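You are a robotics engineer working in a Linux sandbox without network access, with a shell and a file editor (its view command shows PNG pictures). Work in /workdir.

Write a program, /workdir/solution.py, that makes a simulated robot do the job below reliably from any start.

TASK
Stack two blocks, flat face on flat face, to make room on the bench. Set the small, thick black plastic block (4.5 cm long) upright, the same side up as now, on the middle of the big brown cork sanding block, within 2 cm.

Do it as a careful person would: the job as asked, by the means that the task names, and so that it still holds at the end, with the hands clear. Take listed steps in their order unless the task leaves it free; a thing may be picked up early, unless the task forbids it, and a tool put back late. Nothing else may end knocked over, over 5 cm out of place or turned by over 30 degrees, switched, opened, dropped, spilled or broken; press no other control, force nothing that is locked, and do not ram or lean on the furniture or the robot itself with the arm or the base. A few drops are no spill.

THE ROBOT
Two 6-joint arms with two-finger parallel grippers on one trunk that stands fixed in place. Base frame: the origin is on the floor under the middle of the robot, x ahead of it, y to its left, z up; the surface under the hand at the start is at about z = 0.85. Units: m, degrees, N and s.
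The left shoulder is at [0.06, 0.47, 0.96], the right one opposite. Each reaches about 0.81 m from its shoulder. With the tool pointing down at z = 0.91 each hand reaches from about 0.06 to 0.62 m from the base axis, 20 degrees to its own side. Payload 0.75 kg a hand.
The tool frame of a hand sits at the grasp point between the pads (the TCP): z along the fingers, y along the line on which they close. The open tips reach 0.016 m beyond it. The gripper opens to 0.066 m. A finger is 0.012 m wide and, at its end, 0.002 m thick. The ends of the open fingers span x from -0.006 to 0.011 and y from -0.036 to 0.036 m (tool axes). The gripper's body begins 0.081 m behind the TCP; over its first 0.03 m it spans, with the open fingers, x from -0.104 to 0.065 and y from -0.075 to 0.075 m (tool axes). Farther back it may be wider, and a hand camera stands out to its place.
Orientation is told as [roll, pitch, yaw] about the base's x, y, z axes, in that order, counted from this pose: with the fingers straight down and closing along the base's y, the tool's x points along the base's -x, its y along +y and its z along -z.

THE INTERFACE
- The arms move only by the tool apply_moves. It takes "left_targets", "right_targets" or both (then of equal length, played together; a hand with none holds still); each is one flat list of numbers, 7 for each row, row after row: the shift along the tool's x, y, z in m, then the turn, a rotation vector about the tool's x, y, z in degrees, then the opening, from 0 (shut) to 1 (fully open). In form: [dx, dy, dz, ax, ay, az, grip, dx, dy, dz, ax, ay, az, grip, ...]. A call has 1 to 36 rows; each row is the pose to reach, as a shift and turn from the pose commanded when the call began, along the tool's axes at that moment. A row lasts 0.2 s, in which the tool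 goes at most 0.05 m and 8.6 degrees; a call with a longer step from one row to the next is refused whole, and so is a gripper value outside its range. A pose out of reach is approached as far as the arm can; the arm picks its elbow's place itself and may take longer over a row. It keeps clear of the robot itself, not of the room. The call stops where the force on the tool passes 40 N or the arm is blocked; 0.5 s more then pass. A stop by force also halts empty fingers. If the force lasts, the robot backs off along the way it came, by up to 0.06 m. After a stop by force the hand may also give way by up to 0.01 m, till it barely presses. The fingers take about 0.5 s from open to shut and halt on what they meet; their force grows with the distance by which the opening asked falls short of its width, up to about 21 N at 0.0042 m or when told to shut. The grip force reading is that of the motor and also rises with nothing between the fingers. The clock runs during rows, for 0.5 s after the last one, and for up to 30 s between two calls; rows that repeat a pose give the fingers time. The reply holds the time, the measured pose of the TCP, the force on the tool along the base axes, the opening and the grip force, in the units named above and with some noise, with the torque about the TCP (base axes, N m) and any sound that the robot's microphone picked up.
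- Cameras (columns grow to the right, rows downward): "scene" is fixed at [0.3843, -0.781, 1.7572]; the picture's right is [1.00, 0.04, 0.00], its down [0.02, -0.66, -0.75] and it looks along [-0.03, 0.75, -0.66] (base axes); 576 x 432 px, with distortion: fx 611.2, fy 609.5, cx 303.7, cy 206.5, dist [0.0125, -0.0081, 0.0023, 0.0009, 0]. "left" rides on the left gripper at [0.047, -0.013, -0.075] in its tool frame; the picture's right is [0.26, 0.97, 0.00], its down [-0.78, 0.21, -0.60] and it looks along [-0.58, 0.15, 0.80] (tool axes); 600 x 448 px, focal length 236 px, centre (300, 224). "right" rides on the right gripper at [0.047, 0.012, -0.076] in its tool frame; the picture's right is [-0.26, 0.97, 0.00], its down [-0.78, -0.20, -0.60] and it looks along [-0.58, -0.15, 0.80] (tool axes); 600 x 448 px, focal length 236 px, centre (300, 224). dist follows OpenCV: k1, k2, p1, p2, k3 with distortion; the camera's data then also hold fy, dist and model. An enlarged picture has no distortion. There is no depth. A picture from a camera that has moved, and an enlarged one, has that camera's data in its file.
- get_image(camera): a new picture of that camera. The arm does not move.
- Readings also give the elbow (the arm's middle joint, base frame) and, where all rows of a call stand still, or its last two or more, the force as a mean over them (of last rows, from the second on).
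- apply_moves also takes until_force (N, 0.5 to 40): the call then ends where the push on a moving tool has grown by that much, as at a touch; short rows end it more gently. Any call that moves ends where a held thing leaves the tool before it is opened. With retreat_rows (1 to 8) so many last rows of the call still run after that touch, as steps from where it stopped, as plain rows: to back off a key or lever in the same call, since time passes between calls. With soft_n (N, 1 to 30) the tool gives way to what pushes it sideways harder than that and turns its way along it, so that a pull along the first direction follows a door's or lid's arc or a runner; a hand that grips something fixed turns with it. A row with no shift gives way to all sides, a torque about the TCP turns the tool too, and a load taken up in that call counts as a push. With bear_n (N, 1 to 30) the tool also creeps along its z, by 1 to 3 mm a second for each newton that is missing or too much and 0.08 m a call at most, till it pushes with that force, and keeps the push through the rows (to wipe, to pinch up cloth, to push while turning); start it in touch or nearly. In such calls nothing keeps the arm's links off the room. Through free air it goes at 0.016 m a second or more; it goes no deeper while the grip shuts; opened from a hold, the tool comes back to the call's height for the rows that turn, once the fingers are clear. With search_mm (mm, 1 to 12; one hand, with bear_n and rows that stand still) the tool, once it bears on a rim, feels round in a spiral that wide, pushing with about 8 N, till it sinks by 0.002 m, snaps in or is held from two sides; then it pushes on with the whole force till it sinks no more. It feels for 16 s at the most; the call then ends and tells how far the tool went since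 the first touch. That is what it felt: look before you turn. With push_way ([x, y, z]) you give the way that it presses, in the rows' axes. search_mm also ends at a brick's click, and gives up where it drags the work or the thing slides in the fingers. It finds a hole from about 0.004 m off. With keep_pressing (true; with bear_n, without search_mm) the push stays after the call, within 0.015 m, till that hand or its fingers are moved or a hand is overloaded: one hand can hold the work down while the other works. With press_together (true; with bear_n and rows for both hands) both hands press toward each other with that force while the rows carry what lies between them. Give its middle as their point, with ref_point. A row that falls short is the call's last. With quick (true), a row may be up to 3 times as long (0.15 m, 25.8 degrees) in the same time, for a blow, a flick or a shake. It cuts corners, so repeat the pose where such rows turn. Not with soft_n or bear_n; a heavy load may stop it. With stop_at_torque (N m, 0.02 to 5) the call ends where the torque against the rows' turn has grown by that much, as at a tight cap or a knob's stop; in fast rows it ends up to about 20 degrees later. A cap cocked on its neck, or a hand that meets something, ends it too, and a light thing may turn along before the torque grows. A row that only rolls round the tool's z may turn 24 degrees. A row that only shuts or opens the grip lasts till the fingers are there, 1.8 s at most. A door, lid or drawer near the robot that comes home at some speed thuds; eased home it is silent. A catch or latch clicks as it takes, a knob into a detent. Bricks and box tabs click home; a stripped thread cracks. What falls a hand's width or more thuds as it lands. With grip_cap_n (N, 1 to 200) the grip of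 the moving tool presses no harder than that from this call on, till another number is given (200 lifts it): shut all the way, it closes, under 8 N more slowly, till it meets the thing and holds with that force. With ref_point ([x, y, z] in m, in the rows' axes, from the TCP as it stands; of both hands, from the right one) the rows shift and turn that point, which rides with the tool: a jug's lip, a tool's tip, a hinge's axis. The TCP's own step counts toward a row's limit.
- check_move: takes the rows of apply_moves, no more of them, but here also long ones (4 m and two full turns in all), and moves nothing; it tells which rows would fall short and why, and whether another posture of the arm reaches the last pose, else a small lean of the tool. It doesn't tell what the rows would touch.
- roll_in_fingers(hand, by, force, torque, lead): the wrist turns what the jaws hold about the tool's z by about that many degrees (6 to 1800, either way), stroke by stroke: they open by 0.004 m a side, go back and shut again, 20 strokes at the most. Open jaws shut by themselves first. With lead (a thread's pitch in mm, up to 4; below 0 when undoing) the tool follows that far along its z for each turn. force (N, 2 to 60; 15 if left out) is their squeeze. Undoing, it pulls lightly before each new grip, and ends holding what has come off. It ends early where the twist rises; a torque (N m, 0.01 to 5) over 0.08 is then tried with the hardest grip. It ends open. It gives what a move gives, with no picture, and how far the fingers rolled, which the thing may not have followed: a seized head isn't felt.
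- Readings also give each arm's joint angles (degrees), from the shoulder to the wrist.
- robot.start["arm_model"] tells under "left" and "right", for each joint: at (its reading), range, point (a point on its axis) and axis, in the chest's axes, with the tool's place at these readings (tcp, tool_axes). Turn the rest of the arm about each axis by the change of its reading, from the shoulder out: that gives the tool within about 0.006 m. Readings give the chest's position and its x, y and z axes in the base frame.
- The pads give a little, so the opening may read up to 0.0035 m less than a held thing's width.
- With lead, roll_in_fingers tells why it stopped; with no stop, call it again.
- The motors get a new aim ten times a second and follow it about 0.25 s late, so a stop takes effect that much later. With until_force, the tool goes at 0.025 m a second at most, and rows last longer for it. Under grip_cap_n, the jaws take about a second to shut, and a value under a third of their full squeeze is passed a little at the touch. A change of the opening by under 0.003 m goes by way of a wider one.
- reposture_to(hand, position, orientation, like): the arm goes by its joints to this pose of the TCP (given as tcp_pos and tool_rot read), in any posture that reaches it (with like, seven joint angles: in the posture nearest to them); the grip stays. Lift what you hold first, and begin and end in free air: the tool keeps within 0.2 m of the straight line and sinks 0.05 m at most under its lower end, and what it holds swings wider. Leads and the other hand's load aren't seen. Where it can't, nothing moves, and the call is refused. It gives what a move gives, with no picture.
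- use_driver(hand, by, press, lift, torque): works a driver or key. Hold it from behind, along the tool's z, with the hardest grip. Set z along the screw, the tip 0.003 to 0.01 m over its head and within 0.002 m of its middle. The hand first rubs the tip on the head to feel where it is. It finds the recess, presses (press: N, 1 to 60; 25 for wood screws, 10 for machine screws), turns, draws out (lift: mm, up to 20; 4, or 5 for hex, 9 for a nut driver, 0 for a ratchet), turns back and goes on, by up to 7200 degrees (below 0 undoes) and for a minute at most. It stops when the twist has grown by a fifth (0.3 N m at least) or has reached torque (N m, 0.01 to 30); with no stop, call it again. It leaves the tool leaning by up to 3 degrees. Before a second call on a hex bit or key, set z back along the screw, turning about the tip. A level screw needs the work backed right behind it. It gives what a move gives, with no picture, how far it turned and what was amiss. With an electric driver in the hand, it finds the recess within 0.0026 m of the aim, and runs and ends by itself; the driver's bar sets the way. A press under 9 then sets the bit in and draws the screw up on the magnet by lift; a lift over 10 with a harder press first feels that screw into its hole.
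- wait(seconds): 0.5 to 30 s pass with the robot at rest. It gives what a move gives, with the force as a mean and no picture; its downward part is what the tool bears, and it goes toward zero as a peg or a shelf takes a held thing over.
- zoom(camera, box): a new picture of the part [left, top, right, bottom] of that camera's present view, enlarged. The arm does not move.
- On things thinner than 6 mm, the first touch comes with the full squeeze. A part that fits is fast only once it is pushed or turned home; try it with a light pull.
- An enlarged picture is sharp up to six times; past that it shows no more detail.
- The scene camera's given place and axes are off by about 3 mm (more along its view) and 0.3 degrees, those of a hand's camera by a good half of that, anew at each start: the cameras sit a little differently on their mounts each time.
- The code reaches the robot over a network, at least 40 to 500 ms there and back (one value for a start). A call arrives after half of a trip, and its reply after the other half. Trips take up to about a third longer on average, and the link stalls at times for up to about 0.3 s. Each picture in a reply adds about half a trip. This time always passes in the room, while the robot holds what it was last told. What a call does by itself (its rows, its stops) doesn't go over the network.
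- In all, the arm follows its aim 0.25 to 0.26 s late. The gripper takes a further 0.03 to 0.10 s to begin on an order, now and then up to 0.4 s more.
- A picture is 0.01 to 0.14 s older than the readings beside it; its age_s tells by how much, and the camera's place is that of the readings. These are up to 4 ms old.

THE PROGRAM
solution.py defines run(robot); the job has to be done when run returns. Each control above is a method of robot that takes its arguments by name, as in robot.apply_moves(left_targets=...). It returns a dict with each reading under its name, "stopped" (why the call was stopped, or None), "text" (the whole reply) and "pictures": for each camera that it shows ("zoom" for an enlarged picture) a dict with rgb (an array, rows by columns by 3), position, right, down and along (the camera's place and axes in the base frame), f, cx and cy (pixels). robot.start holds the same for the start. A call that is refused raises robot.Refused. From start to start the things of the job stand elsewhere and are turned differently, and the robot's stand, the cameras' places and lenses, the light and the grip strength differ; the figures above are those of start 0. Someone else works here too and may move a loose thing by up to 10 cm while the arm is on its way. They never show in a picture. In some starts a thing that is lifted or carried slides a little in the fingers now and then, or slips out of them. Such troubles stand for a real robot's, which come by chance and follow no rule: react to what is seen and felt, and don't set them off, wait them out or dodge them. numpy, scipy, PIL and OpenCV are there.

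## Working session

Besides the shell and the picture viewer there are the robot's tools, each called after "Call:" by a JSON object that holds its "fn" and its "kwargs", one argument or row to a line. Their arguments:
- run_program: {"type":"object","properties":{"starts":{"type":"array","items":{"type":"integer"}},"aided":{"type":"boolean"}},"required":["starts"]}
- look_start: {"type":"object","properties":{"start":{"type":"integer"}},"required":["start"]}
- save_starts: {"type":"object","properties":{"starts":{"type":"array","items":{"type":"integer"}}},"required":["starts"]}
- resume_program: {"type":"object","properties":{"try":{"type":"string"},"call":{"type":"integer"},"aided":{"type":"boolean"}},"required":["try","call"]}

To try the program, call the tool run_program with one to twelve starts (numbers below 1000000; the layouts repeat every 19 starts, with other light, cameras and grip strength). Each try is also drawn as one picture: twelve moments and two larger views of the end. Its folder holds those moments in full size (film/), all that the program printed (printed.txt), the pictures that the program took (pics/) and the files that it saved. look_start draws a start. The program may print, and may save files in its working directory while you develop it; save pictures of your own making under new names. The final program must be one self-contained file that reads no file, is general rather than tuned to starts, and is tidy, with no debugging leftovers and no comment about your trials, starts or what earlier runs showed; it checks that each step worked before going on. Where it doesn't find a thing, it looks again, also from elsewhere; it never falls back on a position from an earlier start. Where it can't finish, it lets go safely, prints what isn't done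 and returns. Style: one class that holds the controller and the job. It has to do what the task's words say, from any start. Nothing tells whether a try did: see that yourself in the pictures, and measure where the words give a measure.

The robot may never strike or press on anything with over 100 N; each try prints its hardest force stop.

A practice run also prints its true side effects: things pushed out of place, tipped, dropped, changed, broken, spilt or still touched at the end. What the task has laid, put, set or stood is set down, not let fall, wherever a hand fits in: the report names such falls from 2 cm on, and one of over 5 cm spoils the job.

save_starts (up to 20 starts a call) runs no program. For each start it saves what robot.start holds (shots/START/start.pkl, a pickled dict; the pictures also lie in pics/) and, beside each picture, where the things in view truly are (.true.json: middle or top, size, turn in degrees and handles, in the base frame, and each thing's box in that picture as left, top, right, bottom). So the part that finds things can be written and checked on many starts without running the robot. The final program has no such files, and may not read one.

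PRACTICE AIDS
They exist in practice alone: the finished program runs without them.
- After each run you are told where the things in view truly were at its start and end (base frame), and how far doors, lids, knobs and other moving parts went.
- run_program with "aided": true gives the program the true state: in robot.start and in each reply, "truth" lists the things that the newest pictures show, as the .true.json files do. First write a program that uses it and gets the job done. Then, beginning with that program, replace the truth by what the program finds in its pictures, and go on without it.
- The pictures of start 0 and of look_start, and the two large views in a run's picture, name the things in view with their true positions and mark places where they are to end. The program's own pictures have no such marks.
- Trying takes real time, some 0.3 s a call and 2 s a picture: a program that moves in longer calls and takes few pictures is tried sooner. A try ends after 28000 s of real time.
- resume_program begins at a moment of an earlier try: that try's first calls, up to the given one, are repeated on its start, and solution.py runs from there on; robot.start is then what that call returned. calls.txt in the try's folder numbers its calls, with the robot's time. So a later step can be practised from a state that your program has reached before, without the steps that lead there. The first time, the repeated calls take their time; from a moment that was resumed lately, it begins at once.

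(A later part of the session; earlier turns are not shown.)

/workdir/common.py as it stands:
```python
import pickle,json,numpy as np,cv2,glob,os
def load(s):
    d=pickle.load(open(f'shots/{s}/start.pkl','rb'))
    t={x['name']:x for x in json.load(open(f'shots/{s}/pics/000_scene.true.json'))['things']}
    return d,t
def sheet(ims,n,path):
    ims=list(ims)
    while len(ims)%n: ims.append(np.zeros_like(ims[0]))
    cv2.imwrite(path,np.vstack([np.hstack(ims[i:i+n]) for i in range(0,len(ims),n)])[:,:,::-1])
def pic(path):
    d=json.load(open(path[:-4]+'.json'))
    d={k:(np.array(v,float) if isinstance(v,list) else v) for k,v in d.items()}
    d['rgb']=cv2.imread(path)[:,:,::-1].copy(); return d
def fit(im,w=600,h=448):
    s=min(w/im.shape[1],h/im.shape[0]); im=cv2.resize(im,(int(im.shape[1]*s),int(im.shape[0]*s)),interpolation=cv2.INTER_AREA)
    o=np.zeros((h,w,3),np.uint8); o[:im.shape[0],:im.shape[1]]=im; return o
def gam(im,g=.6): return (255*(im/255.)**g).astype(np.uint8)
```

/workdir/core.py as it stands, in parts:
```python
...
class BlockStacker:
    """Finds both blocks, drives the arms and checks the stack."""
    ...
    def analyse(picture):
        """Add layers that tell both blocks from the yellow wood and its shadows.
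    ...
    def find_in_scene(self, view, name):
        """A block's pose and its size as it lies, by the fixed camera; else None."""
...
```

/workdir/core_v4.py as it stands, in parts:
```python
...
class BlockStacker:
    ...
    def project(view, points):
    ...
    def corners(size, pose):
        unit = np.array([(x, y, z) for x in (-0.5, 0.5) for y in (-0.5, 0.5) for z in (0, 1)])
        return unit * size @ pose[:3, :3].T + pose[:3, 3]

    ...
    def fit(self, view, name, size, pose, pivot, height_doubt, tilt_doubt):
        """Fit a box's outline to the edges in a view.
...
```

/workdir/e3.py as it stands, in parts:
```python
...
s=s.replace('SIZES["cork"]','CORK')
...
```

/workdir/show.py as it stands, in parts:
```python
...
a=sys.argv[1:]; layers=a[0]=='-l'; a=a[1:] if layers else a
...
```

Call:
{"fn": "run_program", "kwargs": {
  "starts": [7600,7601,7602,7603,7604,7605,7606,7607,7608,7609]
}}

```text
start 7600: the program ran to its end; ended at 163 s after 113 calls; force stops 0; side effects: none; picture: runs/012_start7600/film.png
truly, at the start (base frame, m): droop block middle [0.52, -0.051, 0.858], turned -90.0 degrees; sanding block middle [0.407, 0.163, 0.865], turned -57.0 degrees; pliers handle middle [0.339, 0.392, 0.858], turned to 0.0 degrees (shut 0.0, open 32.0); pliers middle [0.346, 0.423, 0.857], turned -153.0 degrees; hex driver middle [0.539, 0.367, 0.859], turned 1.0 degrees; body clip middle [0.381, 0.504, 0.914], turned -65.0 degrees; right body post middle [0.386, 0.505, 0.909], turned to -0.0 degrees (shut -90.0, open 90.0); nylon spacer middle [0.573, 0.314, 0.852], turned -86.0 degrees; pack C connector middle [0.606, -0.011, 0.879], turned to -0.0 degrees (shut 0.0, open 40.0); charging lead plug middle [0.615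, -0.123, 0.853], turned 0.0 degrees; battery pack middle [0.606, 0.003, 0.869], turned -90.0 degrees; front wheel middle [0.328, 0.553, 0.896], turned -86.0 degrees; red charging lead middle [0.673, -0.215, 0.853]; black charging lead middle [0.676, -0.209, 0.854]; hook and loop roll middle [0.668, 0.354, 0.856], turned -86.0 degrees; pack D connector middle [0.706, -0.011, 0.879], turned to -0.0 degrees (shut 0.0, open 40.0)
truly, at the end (base frame, m): droop block middle [0.404, 0.161, 0.888], turned -112.0 degrees; sanding block middle [0.407, 0.163, 0.865], turned -57.0 degrees; pliers middle [0.346, 0.423, 0.857], turned -153.0 degrees; pliers handle middle [0.339, 0.392, 0.858], turned to 0.0 degrees (shut 0.0, open 32.0); hex driver middle [0.539, 0.367, 0.859], turned 1.0 degrees; steering wheel middle [0.615, -0.444, 1.002], turned to 0.0 degrees (shut 0.0, open 35.0); model car middle [0.434, 0.669, 0.936], turned -90.0 degrees; nylon spacer middle [0.573, 0.314, 0.852], turned -86.0 degrees; transmitter power switch middle [0.657, -0.383, 1.042], slid to 0.0 (shut 0.0, open 0.008); steering trim knob middle [0.657, -0.432, 1.043], turned to -0.0 degrees (shut -90.0, open 90.0); throttle trigger middle [0.66, -0.391, 0.951], turned to -0.0 degrees (shut 0.0, open 24.0); radio transmitter middle [0.66, -0.418, 0.966], turned -90.0 degrees
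truly, parts that move: pliers handle turns from 0 (shut) to 32 (open) degrees: 0 at the start, 0 to 0 on the way, 0 at the end; right body post turns from -90 (shut) to 90 (open) degrees: -0 at the start, -0 to -0 on the way, -0 at the end; pack C connector turns from 0 (shut) to 40 (open) degrees: -0 at the start, -0 to -0 on the way, -0 at the end; pack D connector turns from 0 (shut) to 40 (open) degrees: -0 at the start, -0 to -0 on the way, -0 at the end; charger start key slides from 0 (shut) to 2 (open) mm: -0 at the start, -0 to -0 on the way, -0 at the end; charger mode switch slides from 0 (shut) to 14 (open) mm: 0 at the start, 0 to 0 on the way, 0 at the end; throttle trigger turns from 0 (shut) to 24 (open) degrees: -0 at the start, -0 to -0 on the way, -0 at the end; transmitter power switch slides from 0 (shut) to 8 (open) mm: 0 at the start, 0 to 0 on the way, 0 at the end
Setback: the block is no longer where it was.
Done: the block lies 3 mm from the cork's middle.

start 7601: the program ran to its end; ended at 161 s after 134 calls; force stops 0; side effects: none; picture: runs/012_start7601/film.png
truly, at the start (base frame, m): droop block middle [0.439, -0.037, 0.858], turned -90.0 degrees; sanding block middle [0.454, 0.053, 0.865], turned 58.0 degrees; pliers handle middle [0.289, 0.292, 0.858], turned to 0.0 degrees (shut 0.0, open 32.0); hex driver middle [0.489, 0.267, 0.859], turned 1.0 degrees; pliers middle [0.296, 0.323, 0.857], turned -153.0 degrees; nylon spacer middle [0.523, 0.214, 0.852], turned -86.0 degrees; body clip middle [0.331, 0.404, 0.914], turned -65.0 degrees; right body post middle [0.335, 0.405, 0.909], turned to -0.0 degrees (shut -90.0, open 90.0); pack C connector middle [0.556, -0.111, 0.879], turned to -0.0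 degrees (shut 0.0, open 40.0); hook and loop roll middle [0.618, 0.254, 0.856], turned -86.0 degrees; front wheel middle [0.278, 0.453, 0.896], turned -86.0 degrees; battery pack middle [0.556, -0.097, 0.869], turned -90.0 degrees; charging lead plug middle [0.565, -0.223, 0.853], turned 0.0 degrees; pack D connector middle [0.656, -0.111, 0.879], turned to -0.0 degrees (shut 0.0, open 40.0); battery pack middle [0.656, -0.097, 0.869], turned -90.0 degrees
truly, at the end (base frame, m): droop block middle [0.532, 0.032, 0.888], turned -117.0 degrees; sanding block middle [0.532, 0.035, 0.865], turned 71.0 degrees; pliers middle [0.296, 0.323, 0.857], turned -153.0 degrees; pliers handle middle [0.289, 0.292, 0.858], turned to 0.0 degrees (shut 0.0, open 32.0); model car middle [0.384, 0.569, 0.936], turned -90.0 degrees; front wheel middle [0.481, 0.466, 0.896], turned 94.0 degrees; hex driver middle [0.489, 0.267, 0.859], turned 1.0 degrees; steering wheel middle [0.566, -0.544, 1.002], turned to 0.0 degrees (shut 0.0, open 35.0); transmitter power switch middle [0.607, -0.483, 1.042], slid to 0.0 (shut 0.0, open 0.008); steering trim knob middle [0.607, -0.532, 1.043], turned to -0.0 degrees (shut -90.0, open 90.0); nylon spacer middle [0.523, 0.214, 0.852], turned -86.0 degrees; throttle trigger middle [0.61, -0.491, 0.951], turned to -0.0 degrees (shut 0.0, open 24.0); radio transmitter middle [0.61, -0.518, 0.966], turned -90.0 degrees; charging lead plug middle [0.565, -0.223, 0.853], turned 0.0 degrees; work mat middle [0.538, 0.605, 0.851], turned -90.0 degrees
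truly, parts that move: pliers handle turns from 0 (shut) to 32 (open) degrees: 0 at the start, 0 to 0 on the way, 0 at the end; right body post turns from -90 (shut) to 90 (open) degrees: -0 at the start, -0 to -0 on the way, -0 at the end; pack C connector turns from 0 (shut) to 40 (open) degrees: -0 at the start, -0 to -0 on the way, -0 at the end; pack D connector turns from 0 (shut) to 40 (open) degrees: -0 at the start, -0 to -0 on the way, -0 at the end; steering wheel turns from 0 (shut) to 35 (open) degrees: 0 at the start, 0 to 0 on the way, 0 at the end; charger mode switch slides from 0 (shut) to 14 (open) mm: 0 at the start, 0 to 0 on the way, 0 at the end; throttle trigger turns from 0 (shut) to 24 (open) degrees: -0 at the start, -0 to -0 on the way, -0 at the end; charger start key slides from 0 (shut) to 2 (open) mm: -0 at the start, -0 to -0 on the way, -0 at the end
Setback: the cork has been moved.
Done: the block lies 3 mm from the cork's middle.

start 7602: the program ran to its end; ended at 151 s after 94 calls; force stops 0; side effects: none; picture: runs/012_start7602/film.png
truly, at the start (base frame, m): droop block middle [0.518, -0.146, 0.858], turned -90.0 degrees; sanding block middle [0.43, 0.114, 0.865], turned 166.0 degrees; pliers handle middle [0.339, 0.342, 0.858], turned to 0.0 degrees (shut 0.0, open 32.0); pliers middle [0.346, 0.373, 0.857], turned -153.0 degrees; hex driver middle [0.539, 0.317, 0.859], turned 1.0 degrees; body clip middle [0.381, 0.454, 0.914], turned -65.0 degrees; right body post middle [0.385, 0.455, 0.909], turned to -0.0 degrees (shut -90.0, open 90.0); truer switch middle [0.644, -0.696, 0.89], slid to 0.0 (shut 0.0, open 0.012); yellow-ringed spare front wheel middle [0.61, -0.6, 0.867], turned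 -90.0 degrees; truing lever middle [0.676, -0.747, 1.005], turned to -0.0 degrees (shut 0.0, open 28.0); steering wheel middle [0.616, -0.494, 1.002], turned to 0.0 degrees (shut 0.0, open 35.0); truer arbor middle [0.683, -0.77, 0.92], turned to -0.0 degrees (shut 0.0, open 360.0); front wheel middle [0.328, 0.503, 0.896], turned -86.0 degrees; pack C connector middle [0.606, -0.061, 0.879], turned to -0.0 degrees (shut 0.0, open 40.0); battery pack middle [0.606, -0.047, 0.869], turned -90.0 degrees; tyre truer middle [0.7, -0.77, 0.91], turned -90.0 degrees
truly, at the end (base frame, m): droop block middle [0.427, 0.117, 0.888], turned -90.0 degrees; sanding block middle [0.43, 0.118, 0.865], turned 165.0 degrees; front wheel middle [0.328, 0.503, 0.896], turned -86.0 degrees; pliers middle [0.346, 0.373, 0.857], turned -153.0 degrees; pliers handle middle [0.339, 0.342, 0.858], turned to 0.0 degrees (shut 0.0, open 32.0); right front battery strap middle [0.349, 0.59, 0.895], turned -90.0 degrees; pack A connector middle [0.343, 0.634, 0.907], turned to -0.0 degrees (shut 0.0, open 40.0); battery pack middle [0.338, 0.648, 0.9], turned -86.0 degrees; hex driver middle [0.539, 0.317, 0.859], turned 1.0 degrees; right rear battery strap middle [0.343, 0.683, 0.896], turned -90.0 degrees; front wheel middle [0.531, 0.516, 0.896], turned 94.0 degrees; model car middle [0.434, 0.619, 0.936], turned -90.0 degrees; car stand middle [0.422, 0.618, 0.863], turned -90.0 degrees; left front battery strap middle [0.512, 0.605, 0.895], turned -90.0 degrees; nylon spacer middle [0.573, 0.264, 0.852], turned -86.0 degrees; pack B connector middle [0.518, 0.651, 0.907], turned to -0.0 degrees (shut 0.0, open 40.0)
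truly, parts that move: pliers handle turns from 0 (shut) to 32 (open) degrees: 0 at the start, 0 to 0 on the way, 0 at the end; right body post turns from -90 (shut) to 90 (open) degrees: -0 at the start, -0 to -0 on the way, -0 at the end; truer switch slides from 0 (shut) to 12 (open) mm: 0 at the start, 0 to 0 on the way, 0 at the end; truing lever turns from 0 (shut) to 28 (open) degrees: -0 at the start, -0 to -0 on the way, -0 at the end; steering wheel turns from 0 (shut) to 35 (open) degrees: 0 at the start, 0 to 0 on the way, 0 at the end; truer arbor turns from 0 (shut) to 360 (open) degrees: -0 at the start, -0 to -0 on the way, -0 at the end; pack C connector turns from 0 (shut) to 40 (open) degrees: -0 at the start, -0 to -0 on the way, -0 at the end; steering trim knob turns from -90 (shut) to 90 (open) degrees: -0 at the start, -0 to -0 on the way, -0 at the end
Done: the block lies 3 mm from the cork's middle.

start 7603: the program ran to its end; ended at 136 s after 92 calls; force stops 0; side effects: none; picture: runs/012_start7603/film.png
truly, at the start (base frame, m): droop block middle [0.394, -0.075, 0.858], turned -90.0 degrees; sanding block middle [0.447, 0.121, 0.865], turned -144.0 degrees; pliers handle middle [0.389, 0.342, 0.858], turned to 0.0 degrees (shut 0.0, open 32.0); pliers middle [0.396, 0.373, 0.857], turned -153.0 degrees; hex driver middle [0.589, 0.317, 0.859], turned 1.0 degrees; body clip middle [0.431, 0.454, 0.914], turned -65.0 degrees; right body post middle [0.436, 0.455, 0.909], turned to -0.0 degrees (shut -90.0, open 90.0); right front axle middle [0.372, 0.503, 0.896], turned to -0.0 degrees (shut 0.0, open 360.0); front wheel middle [0.378, 0.503, 0.896], turned -86.0 degrees; right steering knuckle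 middle [0.384, 0.503, 0.896], turned to 0.0 degrees (shut -14.0, open 14.0); pack C connector middle [0.656, -0.061, 0.879], turned to -0.0 degrees (shut 0.0, open 40.0); battery pack middle [0.656, -0.047, 0.869], turned -90.0 degrees; charging lead plug middle [0.665, -0.173, 0.853], turned 0.0 degrees; left steering knuckle middle [0.575, 0.515, 0.896], turned to 0.0 degrees (shut -14.0, open 14.0); hook and loop roll middle [0.718, 0.304, 0.856], turned -86.0 degrees; front wheel middle [0.581, 0.515, 0.896], turned 94.0 degrees
truly, at the end (base frame, m): droop block middle [0.446, 0.119, 0.888], turned -91.0 degrees; sanding block middle [0.447, 0.121, 0.865], turned -144.0 degrees; body clip middle [0.431, 0.454, 0.914], turned -65.0 degrees; front wheel middle [0.378, 0.503, 0.896], turned -86.0 degrees; right steering knuckle middle [0.384, 0.503, 0.896], turned to 0.0 degrees (shut -14.0, open 14.0); pliers middle [0.396, 0.373, 0.857], turned -153.0 degrees; right body post middle [0.436, 0.455, 0.909], turned to -0.0 degrees (shut -90.0, open 90.0); pliers handle middle [0.389, 0.342, 0.858], turned to 0.0 degrees (shut 0.0, open 32.0); right front battery strap middle [0.399, 0.59, 0.895], turned -90.0 degrees; pack A connector middle [0.393, 0.634, 0.907], turned to -0.0 degrees (shut 0.0, open 40.0); battery pack middle [0.388, 0.648, 0.9], turned -87.0 degrees; right rear battery strap middle [0.393, 0.683, 0.896], turned -90.0 degrees; hex driver middle [0.589, 0.317, 0.859], turned 1.0 degrees; model car middle [0.484, 0.619, 0.936], turned -90.0 degrees; car stand middle [0.472, 0.618, 0.863], turned -90.0 degrees; left steering knuckle middle [0.575, 0.515, 0.896], turned to 0.0 degrees (shut -14.0, open 14.0)
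truly, parts that move: pliers handle turns from 0 (shut) to 32 (open) degrees: 0 at the start, 0 to 0 on the way, 0 at the end; right body post turns from -90 (shut) to 90 (open) degrees: -0 at the start, -0 to -0 on the way, -0 at the end; right front axle turns from 0 (shut) to 360 (open) degrees: -0 at the start, -0 to -0 on the way, -0 at the end; right steering knuckle turns from -14 (shut) to 14 (open) degrees: 0 at the start, 0 to 0 on the way, 0 at the end; pack C connector turns from 0 (shut) to 40 (open) degrees: -0 at the start, -0 to -0 on the way, -0 at the end; left steering knuckle turns from -14 (shut) to 14 (open) degrees: 0 at the start, 0 to 0 on the way, 0 at the end; pack A connector turns from 0 (shut) to 40 (open) degrees: -0 at the start, -0 to -0 on the way, -0 at the end; pack D connector turns from 0 (shut) to 40 (open) degrees: -0 at the start, -0 to -0 on the way, -0 at the end
Done: the block lies 2 mm from the cork's middle.

start 7604: the program ran to its end; ended at 389 s after 258 calls; force stops 0; side effects: none; picture: runs/012_start7604/film.png
truly, at the start (base frame, m): droop block middle [0.417, -0.086, 0.858], turned -90.0 degrees; sanding block middle [0.584, 0.174, 0.865], turned -155.0 degrees; pliers handle middle [0.389, 0.342, 0.858], turned to 0.0 degrees (shut 0.0, open 32.0); pliers middle [0.396, 0.373, 0.857], turned -153.0 degrees; right body post middle [0.436, 0.455, 0.909], turned to -0.0 degrees (shut -90.0, open 90.0); hex driver middle [0.589, 0.317, 0.859], turned 1.0 degrees; front wheel middle [0.378, 0.503, 0.896], turned -86.0 degrees; left body post middle [0.526, 0.459, 0.909], turned to -0.0 degrees (shut -90.0, open 90.0); nylon spacer middle [0.623, 0.264, 0.852], turned -86.0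 degrees; pack C connector middle [0.656, -0.061, 0.879], turned to -0.0 degrees (shut 0.0, open 40.0); battery pack middle [0.656, -0.047, 0.869], turned -90.0 degrees
truly, at the end (base frame, m): droop block middle [0.587, 0.173, 0.888], turned -89.0 degrees; sanding block middle [0.585, 0.175, 0.865], turned -155.0 degrees; body clip middle [0.431, 0.454, 0.914], turned -65.0 degrees; front wheel middle [0.378, 0.503, 0.896], turned -86.0 degrees; pliers middle [0.396, 0.373, 0.857], turned -153.0 degrees; right body post middle [0.436, 0.455, 0.909], turned to -0.0 degrees (shut -90.0, open 90.0); pliers handle middle [0.389, 0.342, 0.858], turned to 0.0 degrees (shut 0.0, open 32.0); wire offcut middle [0.418, 0.429, 0.85], turned -86.0 degrees; right front battery strap middle [0.399, 0.59, 0.895], turned -90.0 degrees; body clip middle [0.524, 0.463, 0.914], turned -144.0 degrees; left body post middle [0.526, 0.459, 0.909], turned to -0.0 degrees (shut -90.0, open 90.0); pack A connector middle [0.393, 0.634, 0.907], turned to -0.0 degrees (shut 0.0, open 40.0); battery pack middle [0.388, 0.648, 0.9], turned -87.0 degrees; hex driver middle [0.589, 0.317, 0.859], turned 1.0 degrees; right rear battery strap middle [0.393, 0.683, 0.896], turned -90.0 degrees; model car middle [0.484, 0.619, 0.936], turned -90.0 degrees
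truly, parts that move: pliers handle turns from 0 (shut) to 32 (open) degrees: 0 at the start, 0 to 0 on the way, 0 at the end; right body post turns from -90 (shut) to 90 (open) degrees: -0 at the start, -0 to -0 on the way, -0 at the end; left body post turns from -90 (shut) to 90 (open) degrees: -0 at the start, -0 to -0 on the way, -0 at the end; pack C connector turns from 0 (shut) to 40 (open) degrees: -0 at the start, -0 to -0 on the way, -0 at the end; pack A connector turns from 0 (shut) to 40 (open) degrees: -0 at the start, -0 to -0 on the way, -0 at the end; pack D connector turns from 0 (shut) to 40 (open) degrees: -0 at the start, -0 to -0 on the way, -0 at the end; pinion gear turns from 0 (shut) to 360 (open) degrees: -0 at the start, -0 to -0 on the way, -0 at the end; charger mode switch slides from 0 (shut) to 14 (open) mm: 0 at the start, 0 to 0 on the way, 0 at the end
Setback: the block is no longer where it was.
Setback: the block is no longer where it was.
Setback: the block is no longer where it was.
Setback: the block is no longer where it was.
Done: the block lies 4 mm from the cork's middle.

start 7605: the program ran to its end; ended at 94 s after 66 calls; force stops 0; side effects: none; picture: runs/012_start7605/film.png
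truly, at the start (base frame, m): droop block middle [0.472, -0.2, 0.858], turned -90.0 degrees; sanding block middle [0.382, 0.061, 0.865], turned -146.0 degrees; pliers handle middle [0.289, 0.292, 0.858], turned to 0.0 degrees (shut 0.0, open 32.0); pliers middle [0.296, 0.323, 0.857], turned -153.0 degrees; hex driver middle [0.489, 0.267, 0.859], turned 1.0 degrees; pack C connector middle [0.556, -0.111, 0.879], turned to -0.0 degrees (shut 0.0, open 40.0); battery pack middle [0.556, -0.097, 0.869], turned -90.0 degrees; body clip middle [0.331, 0.404, 0.914], turned -65.0 degrees; charging lead plug middle [0.565, -0.223, 0.853], turned 0.0 degrees; right body post middle [0.335, 0.405, 0.909], turned to -0.0 degrees (shut -90.0, open 90.0); front wheel middle [0.278, 0.453, 0.896], turned -86.0 degrees; red charging lead middle [0.623, -0.315, 0.853]; black charging lead middle [0.626, -0.308, 0.854]; pack D connector middle [0.656, -0.111, 0.879], turned to -0.0 degrees (shut 0.0, open 40.0); battery pack middle [0.656, -0.097, 0.869], turned -90.0 degrees; hook and loop roll middle [0.618, 0.254, 0.856], turned -86.0 degrees
truly, at the end (base frame, m): droop block middle [0.379, 0.057, 0.888], turned -55.0 degrees; sanding block middle [0.382, 0.061, 0.865], turned -146.0 degrees; body clip middle [0.331, 0.404, 0.914], turned -65.0 degrees; right body post middle [0.335, 0.405, 0.909], turned to -0.0 degrees (shut -90.0, open 90.0); front wheel middle [0.278, 0.453, 0.896], turned -86.0 degrees; pliers middle [0.296, 0.323, 0.857], turned -153.0 degrees; right front battery strap middle [0.299, 0.54, 0.895], turned -90.0 degrees; pliers handle middle [0.289, 0.292, 0.858], turned to 0.0 degrees (shut 0.0, open 32.0); pack A connector middle [0.293,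 0.584, 0.907], turned to -0.0 degrees (shut 0.0, open 40.0); battery pack middle [0.288, 0.598, 0.9], turned -87.0 degrees; model car middle [0.384, 0.569, 0.936], turned -90.0 degrees; front wheel middle [0.481, 0.465, 0.896], turned 94.0 degrees; right rear battery strap middle [0.293, 0.633, 0.896], turned -90.0 degrees; car stand middle [0.372, 0.568, 0.863], turned -90.0 degrees; hex driver middle [0.489, 0.267, 0.859], turned 1.0 degrees; left front battery strap middle [0.462, 0.555, 0.895], turned -90.0 degrees
truly, parts that move: pliers handle turns from 0 (shut) to 32 (open) degrees: 0 at the start, 0 to 0 on the way, 0 at the end; pack C connector turns from 0 (shut) to 40 (open) degrees: -0 at the start, -0 to -0 on the way, -0 at the end; right body post turns from -90 (shut) to 90 (open) degrees: -0 at the start, -0 to -0 on the way, -0 at the end; pack D connector turns from 0 (shut) to 40 (open) degrees: -0 at the start, -0 to -0 on the way, -0 at the end; pack A connector turns from 0 (shut) to 40 (open) degrees: -0 at the start, -0 to -0 on the way, -0 at the end
Setback: the block is no longer where it was.
Done: the block lies 5 mm from the cork's middle.

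start 7606: the program ran to its end; ended at 172 s after 112 calls; force stops 0; side effects: none; picture: runs/012_start7606/film.png
truly, at the start (base frame, m): droop block middle [0.292, -0.063, 0.858], turned -90.0 degrees; sanding block middle [0.423, 0.131, 0.865], turned -8.0 degrees; pliers handle middle [0.289, 0.342, 0.858], turned to 0.0 degrees (shut 0.0, open 32.0); pliers middle [0.296, 0.373, 0.857], turned -153.0 degrees; pack C connector middle [0.556, -0.061, 0.879], turned to -0.0 degrees (shut 0.0, open 40.0); hex driver middle [0.489, 0.317, 0.859], turned 1.0 degrees; battery pack middle [0.556, -0.047, 0.869], turned -90.0 degrees; charging lead plug middle [0.565, -0.173, 0.853], turned 0.0 degrees; body clip middle [0.331, 0.454, 0.914], turned -65.0 degrees; right body post middle [0.335, 0.455, 0.909], turned to -0.0 degrees (shut -90.0, open 90.0); nylon spacer middle [0.523, 0.264, 0.852], turned -86.0 degrees; front wheel middle [0.278, 0.503, 0.896], turned -86.0 degrees; pack D connector middle [0.656, -0.061, 0.879], turned to -0.0 degrees (shut 0.0, open 40.0); red charging lead middle [0.623, -0.265, 0.853]; black charging lead middle [0.626, -0.258, 0.854]; battery pack middle [0.656, -0.047, 0.869], turned -90.0 degrees
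truly, at the end (base frame, m): droop block middle [0.424, 0.132, 0.888], turned -132.0 degrees; sanding block middle [0.425, 0.133, 0.865], turned -8.0 degrees; steering wheel middle [0.566, -0.494, 1.002], turned to 0.0 degrees (shut 0.0, open 35.0); transmitter power switch middle [0.607, -0.433, 1.042], slid to 0.0 (shut 0.0, open 0.008); steering trim knob middle [0.607, -0.482, 1.043], turned to -0.0 degrees (shut -90.0, open 90.0); throttle trigger middle [0.61, -0.441, 0.951], turned to -0.0 degrees (shut 0.0, open 24.0); radio transmitter middle [0.61, -0.468, 0.966], turned -90.0 degrees; nylon spacer middle [0.523, 0.264, 0.852], turned -86.0 degrees
truly, parts that move: pliers handle turns from 0 (shut) to 32 (open) degrees: 0 at the start, 0 to 0 on the way, 0 at the end; pack C connector turns from 0 (shut) to 40 (open) degrees: -0 at the start, -0 to -0 on the way, -0 at the end; right body post turns from -90 (shut) to 90 (open) degrees: -0 at the start, -0 to -0 on the way, -0 at the end; pack D connector turns from 0 (shut) to 40 (open) degrees: -0 at the start, -0 to -0 on the way, -0 at the end; steering wheel turns from 0 (shut) to 35 (open) degrees: 0 at the start, 0 to 0 on the way, 0 at the end; transmitter power switch slides from 0 (shut) to 8 (open) mm: 0 at the start, 0 to 0 on the way, 0 at the end; steering trim knob turns from -90 (shut) to 90 (open) degrees: -0 at the start, -0 to -0 on the way, -0 at the end; throttle trigger turns from 0 (shut) to 24 (open) degrees: -0 at the start, -0 to -0 on the way, -0 at the end
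Setback: the block has been moved.
Done: the block lies 2 mm from the cork's middle.

start 7607: the program ran to its end; ended at 63 s after 57 calls; force stops 0; side effects: none; picture: runs/012_start7607/film.png
truly, at the start (base frame, m): droop block middle [0.419, -0.036, 0.858], turned -90.0 degrees; sanding block middle [0.348, 0.095, 0.865], turned 174.0 degrees; pliers handle middle [0.289, 0.292, 0.858], turned to 0.0 degrees (shut 0.0, open 32.0); hex driver middle [0.489, 0.267, 0.859], turned 1.0 degrees; pliers middle [0.296, 0.323, 0.857], turned -153.0 degrees; body clip middle [0.331, 0.404, 0.914], turned -65.0 degrees; nylon spacer middle [0.523, 0.214, 0.852], turned -86.0 degrees; right body post middle [0.335, 0.405, 0.909], turned to -0.0 degrees (shut -90.0, open 90.0); pack C connector middle [0.556, -0.111, 0.879], turned to -0.0 degrees (shut 0.0, open 40.0); battery pack middle [0.556, -0.097, 0.869], turned -90.0 degrees; charging lead plug middle [0.565, -0.223, 0.853], turned 0.0 degrees; right steering knuckle middle [0.284, 0.453, 0.896], turned to 0.0 degrees (shut -14.0, open 14.0); front wheel middle [0.278, 0.453, 0.896], turned -86.0 degrees; hook and loop roll middle [0.618, 0.254, 0.856], turned -86.0 degrees; pack D connector middle [0.656, -0.111, 0.879], turned to -0.0 degrees (shut 0.0, open 40.0); front wheel middle [0.481, 0.466, 0.896], turned 94.0 degrees
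truly, at the end (base frame, m): droop block middle [0.346, 0.094, 0.888], turned -40.0 degrees; sanding block middle [0.348, 0.095, 0.865], turned 174.0 degrees; body clip middle [0.331, 0.404, 0.914], turned -65.0 degrees; right body post middle [0.335, 0.405, 0.909], turned to -0.0 degrees (shut -90.0, open 90.0); front wheel middle [0.278, 0.453, 0.896], turned -86.0 degrees; right steering knuckle middle [0.284, 0.453, 0.896], turned to 0.0 degrees (shut -14.0, open 14.0); red battery lead middle [0.294, 0.529, 0.908]; right front battery strap middle [0.299, 0.54, 0.895], turned -90.0 degrees; pliers middle [0.296, 0.323, 0.857], turned -153.0 degrees; pliers handle middle [0.289, 0.292, 0.858], turned to 0.0 degrees (shut 0.0, open 32.0); battery pack middle [0.288, 0.598, 0.9], turned -86.0 degrees; model car middle [0.384, 0.569, 0.936], turned -90.0 degrees; front wheel middle [0.481, 0.466, 0.896], turned 94.0 degrees; car stand middle [0.372, 0.568, 0.863], turned -90.0 degrees; hex driver middle [0.489, 0.267, 0.859], turned 1.0 degrees; battery pack middle [0.458, 0.609, 0.897], turned -86.0 degrees
truly, parts that move: pliers handle turns from 0 (shut) to 32 (open) degrees: 0 at the start, 0 to 0 on the way, 0 at the end; right body post turns from -90 (shut) to 90 (open) degrees: -0 at the start, -0 to -0 on the way, -0 at the end; pack C connector turns from 0 (shut) to 40 (open) degrees: -0 at the start, -0 to -0 on the way, -0 at the end; right steering knuckle turns from -14 (shut) to 14 (open) degrees: 0 at the start, 0 to 0 on the way, 0 at the end; pack D connector turns from 0 (shut) to 40 (open) degrees: -0 at the start, -0 to -0 on the way, -0 at the end
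Done: the block lies 3 mm from the cork's middle.

start 7608: the program ran to its end; ended at 150 s after 96 calls; force stops 0; side effects: none; picture: runs/012_start7608/film.png
truly, at the start (base frame, m): droop block middle [0.344, -0.091, 0.858], turned -90.0 degrees; sanding block middle [0.531, 0.132, 0.865], turned 9.0 degrees; pliers handle middle [0.339, 0.342, 0.858], turned to 0.0 degrees (shut 0.0, open 32.0); pliers middle [0.346, 0.373, 0.857], turned -153.0 degrees; hex driver middle [0.539, 0.317, 0.859], turned 1.0 degrees; body clip middle [0.381, 0.454, 0.914], turned -65.0 degrees; pack C connector middle [0.606, -0.061, 0.879], turned to -0.0 degrees (shut 0.0, open 40.0); right body post middle [0.385, 0.455, 0.909], turned to -0.0 degrees (shut -90.0, open 90.0); battery pack middle [0.606, -0.047, 0.869], turned -90.0 degrees; charging lead plug middle [0.615, -0.173, 0.853], turned 0.0 degrees; nylon spacer middle [0.573, 0.264, 0.852], turned -86.0 degrees; left body post middle [0.476, 0.459, 0.909], turned to -0.0 degrees (shut -90.0, open 90.0); right front axle middle [0.322, 0.503, 0.896], turned to -0.0 degrees (shut 0.0, open 360.0); front wheel middle [0.328, 0.503, 0.896], turned -86.0 degrees; right steering knuckle middle [0.334, 0.503, 0.896], turned to 0.0 degrees (shut -14.0, open 14.0); red charging lead middle [0.673, -0.265, 0.853]
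truly, at the end (base frame, m): droop block middle [0.533, 0.132, 0.888], turned -131.0 degrees; sanding block middle [0.531, 0.132, 0.865], turned 9.0 degrees; body clip middle [0.381, 0.454, 0.914], turned -65.0 degrees; right body post middle [0.385, 0.455, 0.909], turned to -0.0 degrees (shut -90.0, open 90.0); front wheel middle [0.328, 0.503, 0.896], turned -86.0 degrees; pliers middle [0.346, 0.373, 0.857], turned -153.0 degrees; right steering knuckle middle [0.334, 0.503, 0.896], turned to 0.0 degrees (shut -14.0, open 14.0); pliers handle middle [0.339, 0.342, 0.858], turned to 0.0 degrees (shut 0.0, open 32.0); right front battery strap middle [0.349, 0.59, 0.895], turned -90.0 degrees; left body post middle [0.476, 0.459, 0.909], turned to -0.0 degrees (shut -90.0, open 90.0); right battery plug middle [0.344, 0.61, 0.907], turned 4.0 degrees; battery pack middle [0.338, 0.648, 0.9], turned -86.0 degrees; hex driver middle [0.539, 0.317, 0.859], turned 1.0 degrees; model car middle [0.434, 0.619, 0.936], turned -90.0 degrees; car stand middle [0.422, 0.618, 0.863], turned -90.0 degrees; steering wheel middle [0.616, -0.494, 1.002], turned to 0.0 degrees (shut 0.0, open 35.0)
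truly, parts that move: pliers handle turns from 0 (shut) to 32 (open) degrees: 0 at the start, 0 to 0 on the way, 0 at the end; pack C connector turns from 0 (shut) to 40 (open) degrees: -0 at the start, -0 to -0 on the way, -0 at the end; right body post turns from -90 (shut) to 90 (open) degrees: -0 at the start, -0 to -0 on the way, -0 at the end; left body post turns from -90 (shut) to 90 (open) degrees: -0 at the start, -0 to -0 on the way, -0 at the end; right front axle turns from 0 (shut) to 360 (open) degrees: -0 at the start, -0 to -0 on the way, -0 at the end; right steering knuckle turns from -14 (shut) to 14 (open) degrees: 0 at the start, 0 to 0 on the way, 0 at the end; pack D connector turns from 0 (shut) to 40 (open) degrees: -0 at the start, -0 to -0 on the way, -0 at the end; steering wheel turns from 0 (shut) to 35 (open) degrees: 0 at the start, 0 to 0 on the way, 0 at the end
Done: the block lies 1 mm from the cork's middle.

start 7609: the program ran to its end; ended at 63 s after 55 calls; force stops 0; side effects: none; picture: runs/012_start7609/film.png
truly, at the start (base frame, m): droop block middle [0.356, -0.121, 0.858], turned -90.0 degrees; sanding block middle [0.418, 0.028, 0.865], turned 70.0 degrees; pliers handle middle [0.289, 0.292, 0.858], turned to 0.0 degrees (shut 0.0, open 32.0); pliers middle [0.296, 0.323, 0.857], turned -153.0 degrees; hex driver middle [0.489, 0.267, 0.859], turned 1.0 degrees; pack C connector middle [0.556, -0.111, 0.879], turned to -0.0 degrees (shut 0.0, open 40.0); body clip middle [0.331, 0.404, 0.914], turned -65.0 degrees; right body post middle [0.335, 0.405, 0.909], turned to -0.0 degrees (shut -90.0, open 90.0); battery pack middle [0.556, -0.097, 0.869], turned -90.0 degrees; charging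 lead plug middle [0.565, -0.223, 0.853], turned 0.0 degrees; front wheel middle [0.278, 0.453, 0.896], turned -86.0 degrees; pack D connector middle [0.656, -0.111, 0.879], turned to -0.0 degrees (shut 0.0, open 40.0); black charging lead middle [0.626, -0.308, 0.854]; battery pack middle [0.656, -0.097, 0.869], turned -90.0 degrees; red charging lead middle [0.623, -0.315, 0.853]; hook and loop roll middle [0.618, 0.254, 0.856], turned -86.0 degrees
truly, at the end (base frame, m): droop block middle [0.417, 0.029, 0.888], turned -57.0 degrees; sanding block middle [0.418, 0.028, 0.865], turned 70.0 degrees; body clip middle [0.331, 0.404, 0.914], turned -65.0 degrees; right body post middle [0.335, 0.405, 0.909], turned to -0.0 degrees (shut -90.0, open 90.0); front wheel middle [0.278, 0.453, 0.896], turned -86.0 degrees; pliers middle [0.296, 0.323, 0.857], turned -153.0 degrees; pliers handle middle [0.289, 0.292, 0.858], turned to 0.0 degrees (shut 0.0, open 32.0); model car middle [0.384, 0.569, 0.936], turned -90.0 degrees; front wheel middle [0.481, 0.465, 0.896], turned 94.0 degrees; car stand middle [0.372, 0.568, 0.863], turned -90.0 degrees; hex driver middle [0.489, 0.267, 0.859], turned 1.0 degrees; steering wheel middle [0.565, -0.544, 1.002], turned to 0.0 degrees (shut 0.0, open 35.0); transmitter power switch middle [0.607, -0.483, 1.042], slid to 0.0 (shut 0.0, open 0.008); steering trim knob middle [0.607, -0.532, 1.043], turned to -0.0 degrees (shut -90.0, open 90.0); throttle trigger middle [0.61, -0.491, 0.951], turned to -0.0 degrees (shut 0.0, open 24.0); radio transmitter middle [0.61, -0.518, 0.966], turned -90.0 degrees
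truly, parts that move: pliers handle turns from 0 (shut) to 32 (open) degrees: 0 at the start, 0 to 0 on the way, 0 at the end; pack C connector turns from 0 (shut) to 40 (open) degrees: -0 at the start, -0 to -0 on the way, -0 at the end; right body post turns from -90 (shut) to 90 (open) degrees: -0 at the start, -0 to -0 on the way, -0 at the end; pack D connector turns from 0 (shut) to 40 (open) degrees: -0 at the start, -0 to -0 on the way, -0 at the end; steering wheel turns from 0 (shut) to 35 (open) degrees: 0 at the start, 0 to 0 on the way, 0 at the end; steering trim knob turns from -90 (shut) to 90 (open) degrees: -0 at the start, -0 to -0 on the way, -0 at the end; transmitter power switch slides from 0 (shut) to 8 (open) mm: 0 at the start, 0 to 0 on the way, 0 at the end; throttle trigger turns from 0 (shut) to 24 (open) degrees: -0 at the start, -0 to -0 on the way, -0 at the end
Done: the block lies 2 mm from the cork's middle.
```

```bash
cd /workdir && ls runs/012_start7604/pics/*.png | sed 's/.*\///; s/.png//' | grep -v ^000 | awk '{printf "%d:%s ", NR-1,$0}'
```

```text
0:009_scene 1:010_zoom 2:011_zoom 3:016_right 4:019_right 5:020_scene 6:058_scene 7:059_zoom 8:060_zoom 9:066_left 10:068_left 11:077_scene 12:078_zoom 13:079_zoom 14:085_right 15:087_right 16:088_scene 17:124_scene 18:125_zoom 19:126_zoom 20:131_left 21:133_left 22:134_scene 23:151_left 24:153_scene 25:155_left 26:174_scene 27:175_zoom 28:176_zoom 29:177_zoom 30:178_zoom 31:179_zoom 32:180_zoom 33:184_left 34:191_scene 35:192_zoom 36:193_zoom 37:194_zoom 38:195_zoom 39:196_zoom 40:197_zoom 41:201_left 42:208_scene 43:209_zoom 44:210_zoom 45:211_zoom 46:212_zoom 47:213_zoom 48:214_zoom 49:218_left 50:225_scene 51:226_zoom 52:227_zoom 53:228_zoom 54:229_zoom 55:230_zoom 56:231_zoom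 57:234_left 58:237_left 59:240_left 60:242_left 61:243_scene 62:255_left 63:256_scene 64:258_left 65:279_scene 66:280_zoom 67:281_zoom 68:282_zoom 69:283_zoom 70:284_zoom 71:285_zoom 72:288_left 
```

View /workdir/runs/012_start7604/film.png

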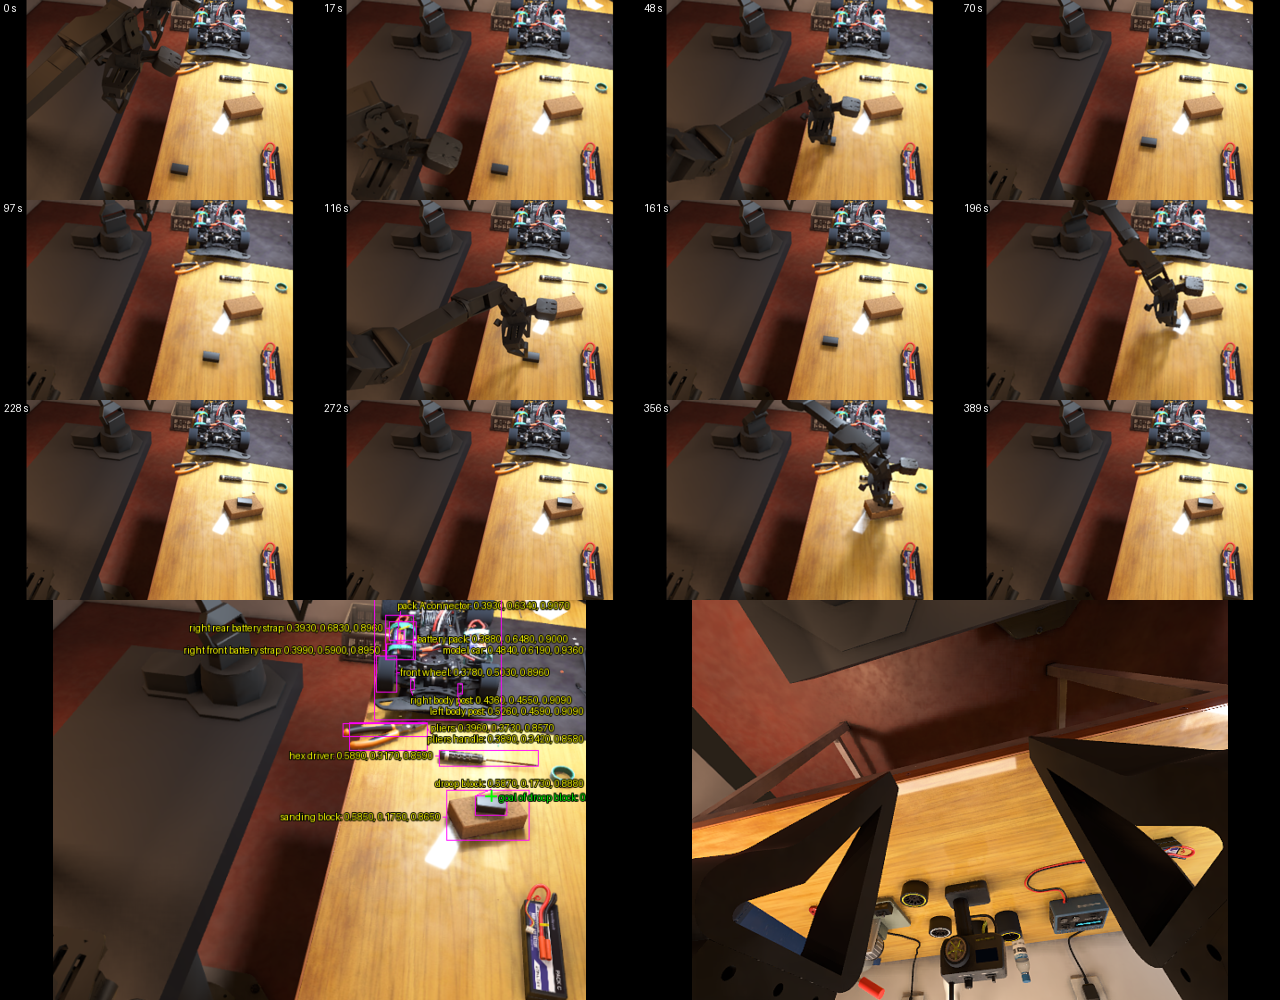

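```bash
cd /workdir && python show.py -l 4 380 012_start7604:28,29,33,57 && cat > t10.py <<'EOF'
import sys
from common import *
import core
from core import *
def pics(run): return [f for f in sorted(glob.glob(f'runs/{run}/pics/*.png')) if '/000_' not in f]
class R:
    class Refused(Exception): pass
    def __init__(s,d): s.start=d
def mk():
    d,t=load(0); return core.BlockStacker(R(d))
def P(p): return '%s %.0f'%(np.round(p[:3,3]*1000,1),np.degrees(np.arctan2(p[1,0],p[0,0])))
if __name__=='__main__':
    fs=pics('012_start7604'); B=mk()
    it=iter(fs[27:]); B.robot.zoom=lambda **k:{'pictures':{'zoom':pic(next(it))}}
    f0=B.fit
    def ff(*a):
        r=f0(*a); print('  fit',a[1],P(a[3]),'->',P(r[0]),np.round(r[1:],2)); return r
    B.fit=ff
    v=B.analyse(pic(fs[26])); B.seen['cork']=B.find_in_scene(v,'cork')[0]; print(P(B.find_in_scene(v,'block')[0]))
EOF
python t10.py; sed -n '230,240p' runs/012_start7604/calls.txt | cut -c1-200
```

```text
  fit cork [583.2 160.8 850. ] 24 -> [583.1 165.3 850. ] 25 [0.96 0.04]
  fit block [582.4 156.7 880. ] -179 -> [583.  155.7 880. ] 179 [0.44 0.5 ]
  fit block [475.9 416.4 850. ] 12 -> [475.8 416.9 850. ] 8 [0.55 0.02]
  fit block [453.  413.1 850. ] 12 -> [452.9 413.5 850. ] 9 [0.38 0.03]
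  fit block [587.4 186.8 850. ] 12 -> [589.8 197.4 850. ] 2 [0.61 0.08]
  fit block [492.3 416.4 850. ] 12 -> [492.1 418.1 850. ] 3 [0.63 0.  ]
[492.1 418.1 850. ] 3
230 343.5 s apply_moves
231 344.7 s apply_moves
232 345.8 s apply_moves
233 347.1 s apply_moves
234 348.2 s apply_moves
235 349.4 s apply_moves
236 350.6 s apply_moves
237 351.9 s apply_moves
238 353.1 s apply_moves
239 354.1 s apply_moves
240 356.5 s apply_moves
```

View /workdir/view/a.png

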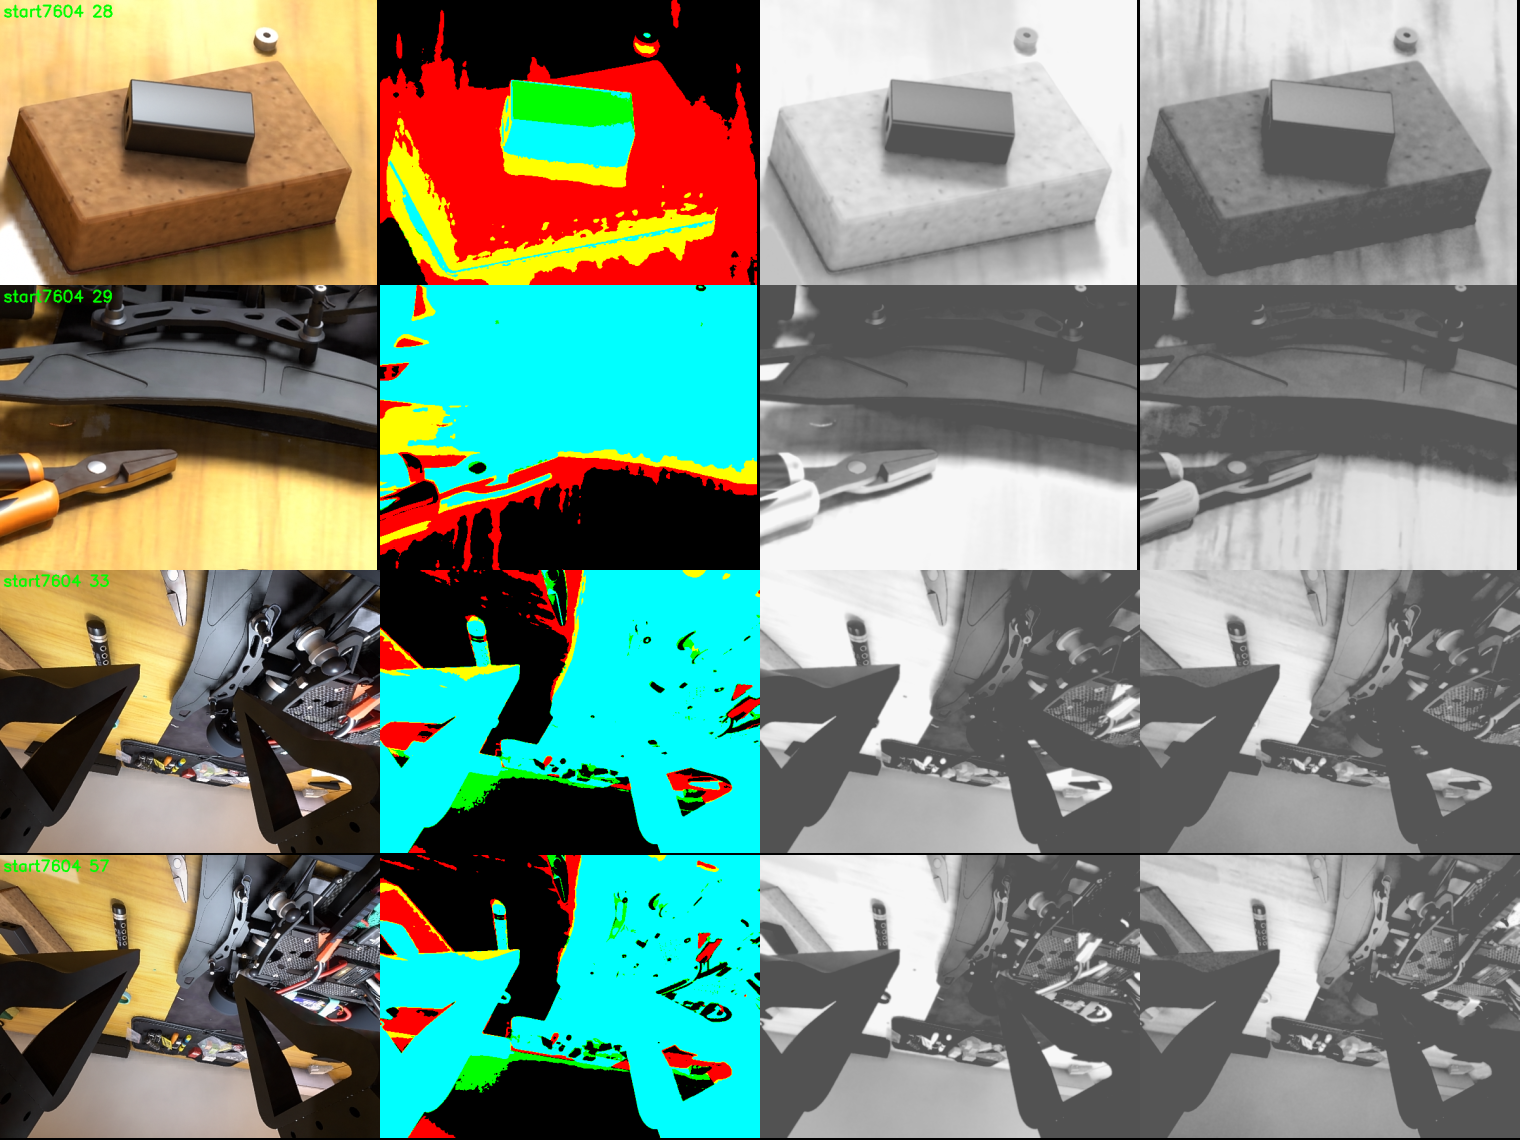

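```bash
cd /workdir && cat > mkset.py <<'EOF'
# collect every scene survey: (scene picture, zooms with rough poses, truth if known)
from t10 import *
import core_v4, sys
from multiprocessing import Pool
def finds(run):
    out=[]
    with open(f'runs/{run}/finds.pkl','rb') as f:
        while True:
            try: out.append(pickle.load(f))
            except EOFError: break
    return out
def one(run):
    fs=pics(run); out=[]
    if os.path.exists(f'runs/{run}/finds.pkl'):
        for d in finds(run):
            if d['name']=='fit' and 'zoom' in fs[d['a'][0][1]]:
                i=d['a'][0][1]; sc=max(j for j in range(i) if 'scene' in fs[j])
                out.append(dict(run=run,i=i,scene=sc,file=fs[i],name=d['a'][1],size=d['a'][2],rough=d['a'][3],truth=d['truth'],old=d['r']))
    else:
        for i,f in enumerate(fs[:-1]):
            if 'scene' in f and 'zoom' in fs[i+1]:
                B=core_v4.BlockStacker(R(load(0)[0])); st=[i]
                def zoom(**k):
                    st[0]+=1; assert 'zoom' in fs[st[0]]; return {'pictures':{'zoom':pic(fs[st[0]])}}
                B.robot.zoom=zoom; f0=B.fit
                def ff(*a):
                    r=f0(*a); out.append(dict(run=run,i=st[0],scene=i,file=fs[st[0]],name=a[1],size=a[2],rough=a[3],truth=None,old=r)); return r
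                B.fit=ff; v=B.analyse(pic(f))
                try:
                    c=B.find_in_scene(v,'cork')
                    if c: B.seen['cork']=c[0]; B.find_in_scene(v,'block')
                except (AssertionError,IndexError): print('replay differs',run,i)
    return out
if __name__=='__main__':
    runs=[r for r in sorted(os.listdir('runs')) if '005'<=r[:3]<='012' and os.path.isdir(f'runs/{r}/pics')]
    with Pool(4) as p: S=sum(p.map(one,runs),[])
    pickle.dump(S,open('zoomset.pkl','wb')); print(len(S),sum(d['name']=='block' for d in S))
EOF
nproc; time python mkset.py; cat > t11.py <<'EOF'
from t10 import *
S=pickle.load(open('zoomset.pkl','rb')); ims=[]; seen=set()
for d in S:
    if d['name']=='block' and .5<d['old'][1]<.85:
        key=(d['run'],*np.round(d['old'][0][:3,3]/.012))
        if key in seen or d['run'][:3]<'007': continue
        seen.add(key)
        p=pic(d['file']); im=p['rgb'].copy()
        px=np.transpose(BlockStacker.project(p,BlockStacker.corners(d['size'],d['old'][0])))
        cv2.polylines(im,[cv2.convexHull(np.int32(px))],True,(0,255,0),2)
        cv2.putText(im,'%s %d %d/%d'%(d['run'][9:],d['i'],100*d['old'][1],100*d['old'][2]),(5,40),0,1.3,(0,255,0),3); ims.append(fit(im,240,180))
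print(len(ims)); sheet(ims,6,'view/a.png')
EOF
python t11.py
```

```text
2
561 331
17
real	1m10.265s
user	1m50.942s
sys	0m2.819s
```

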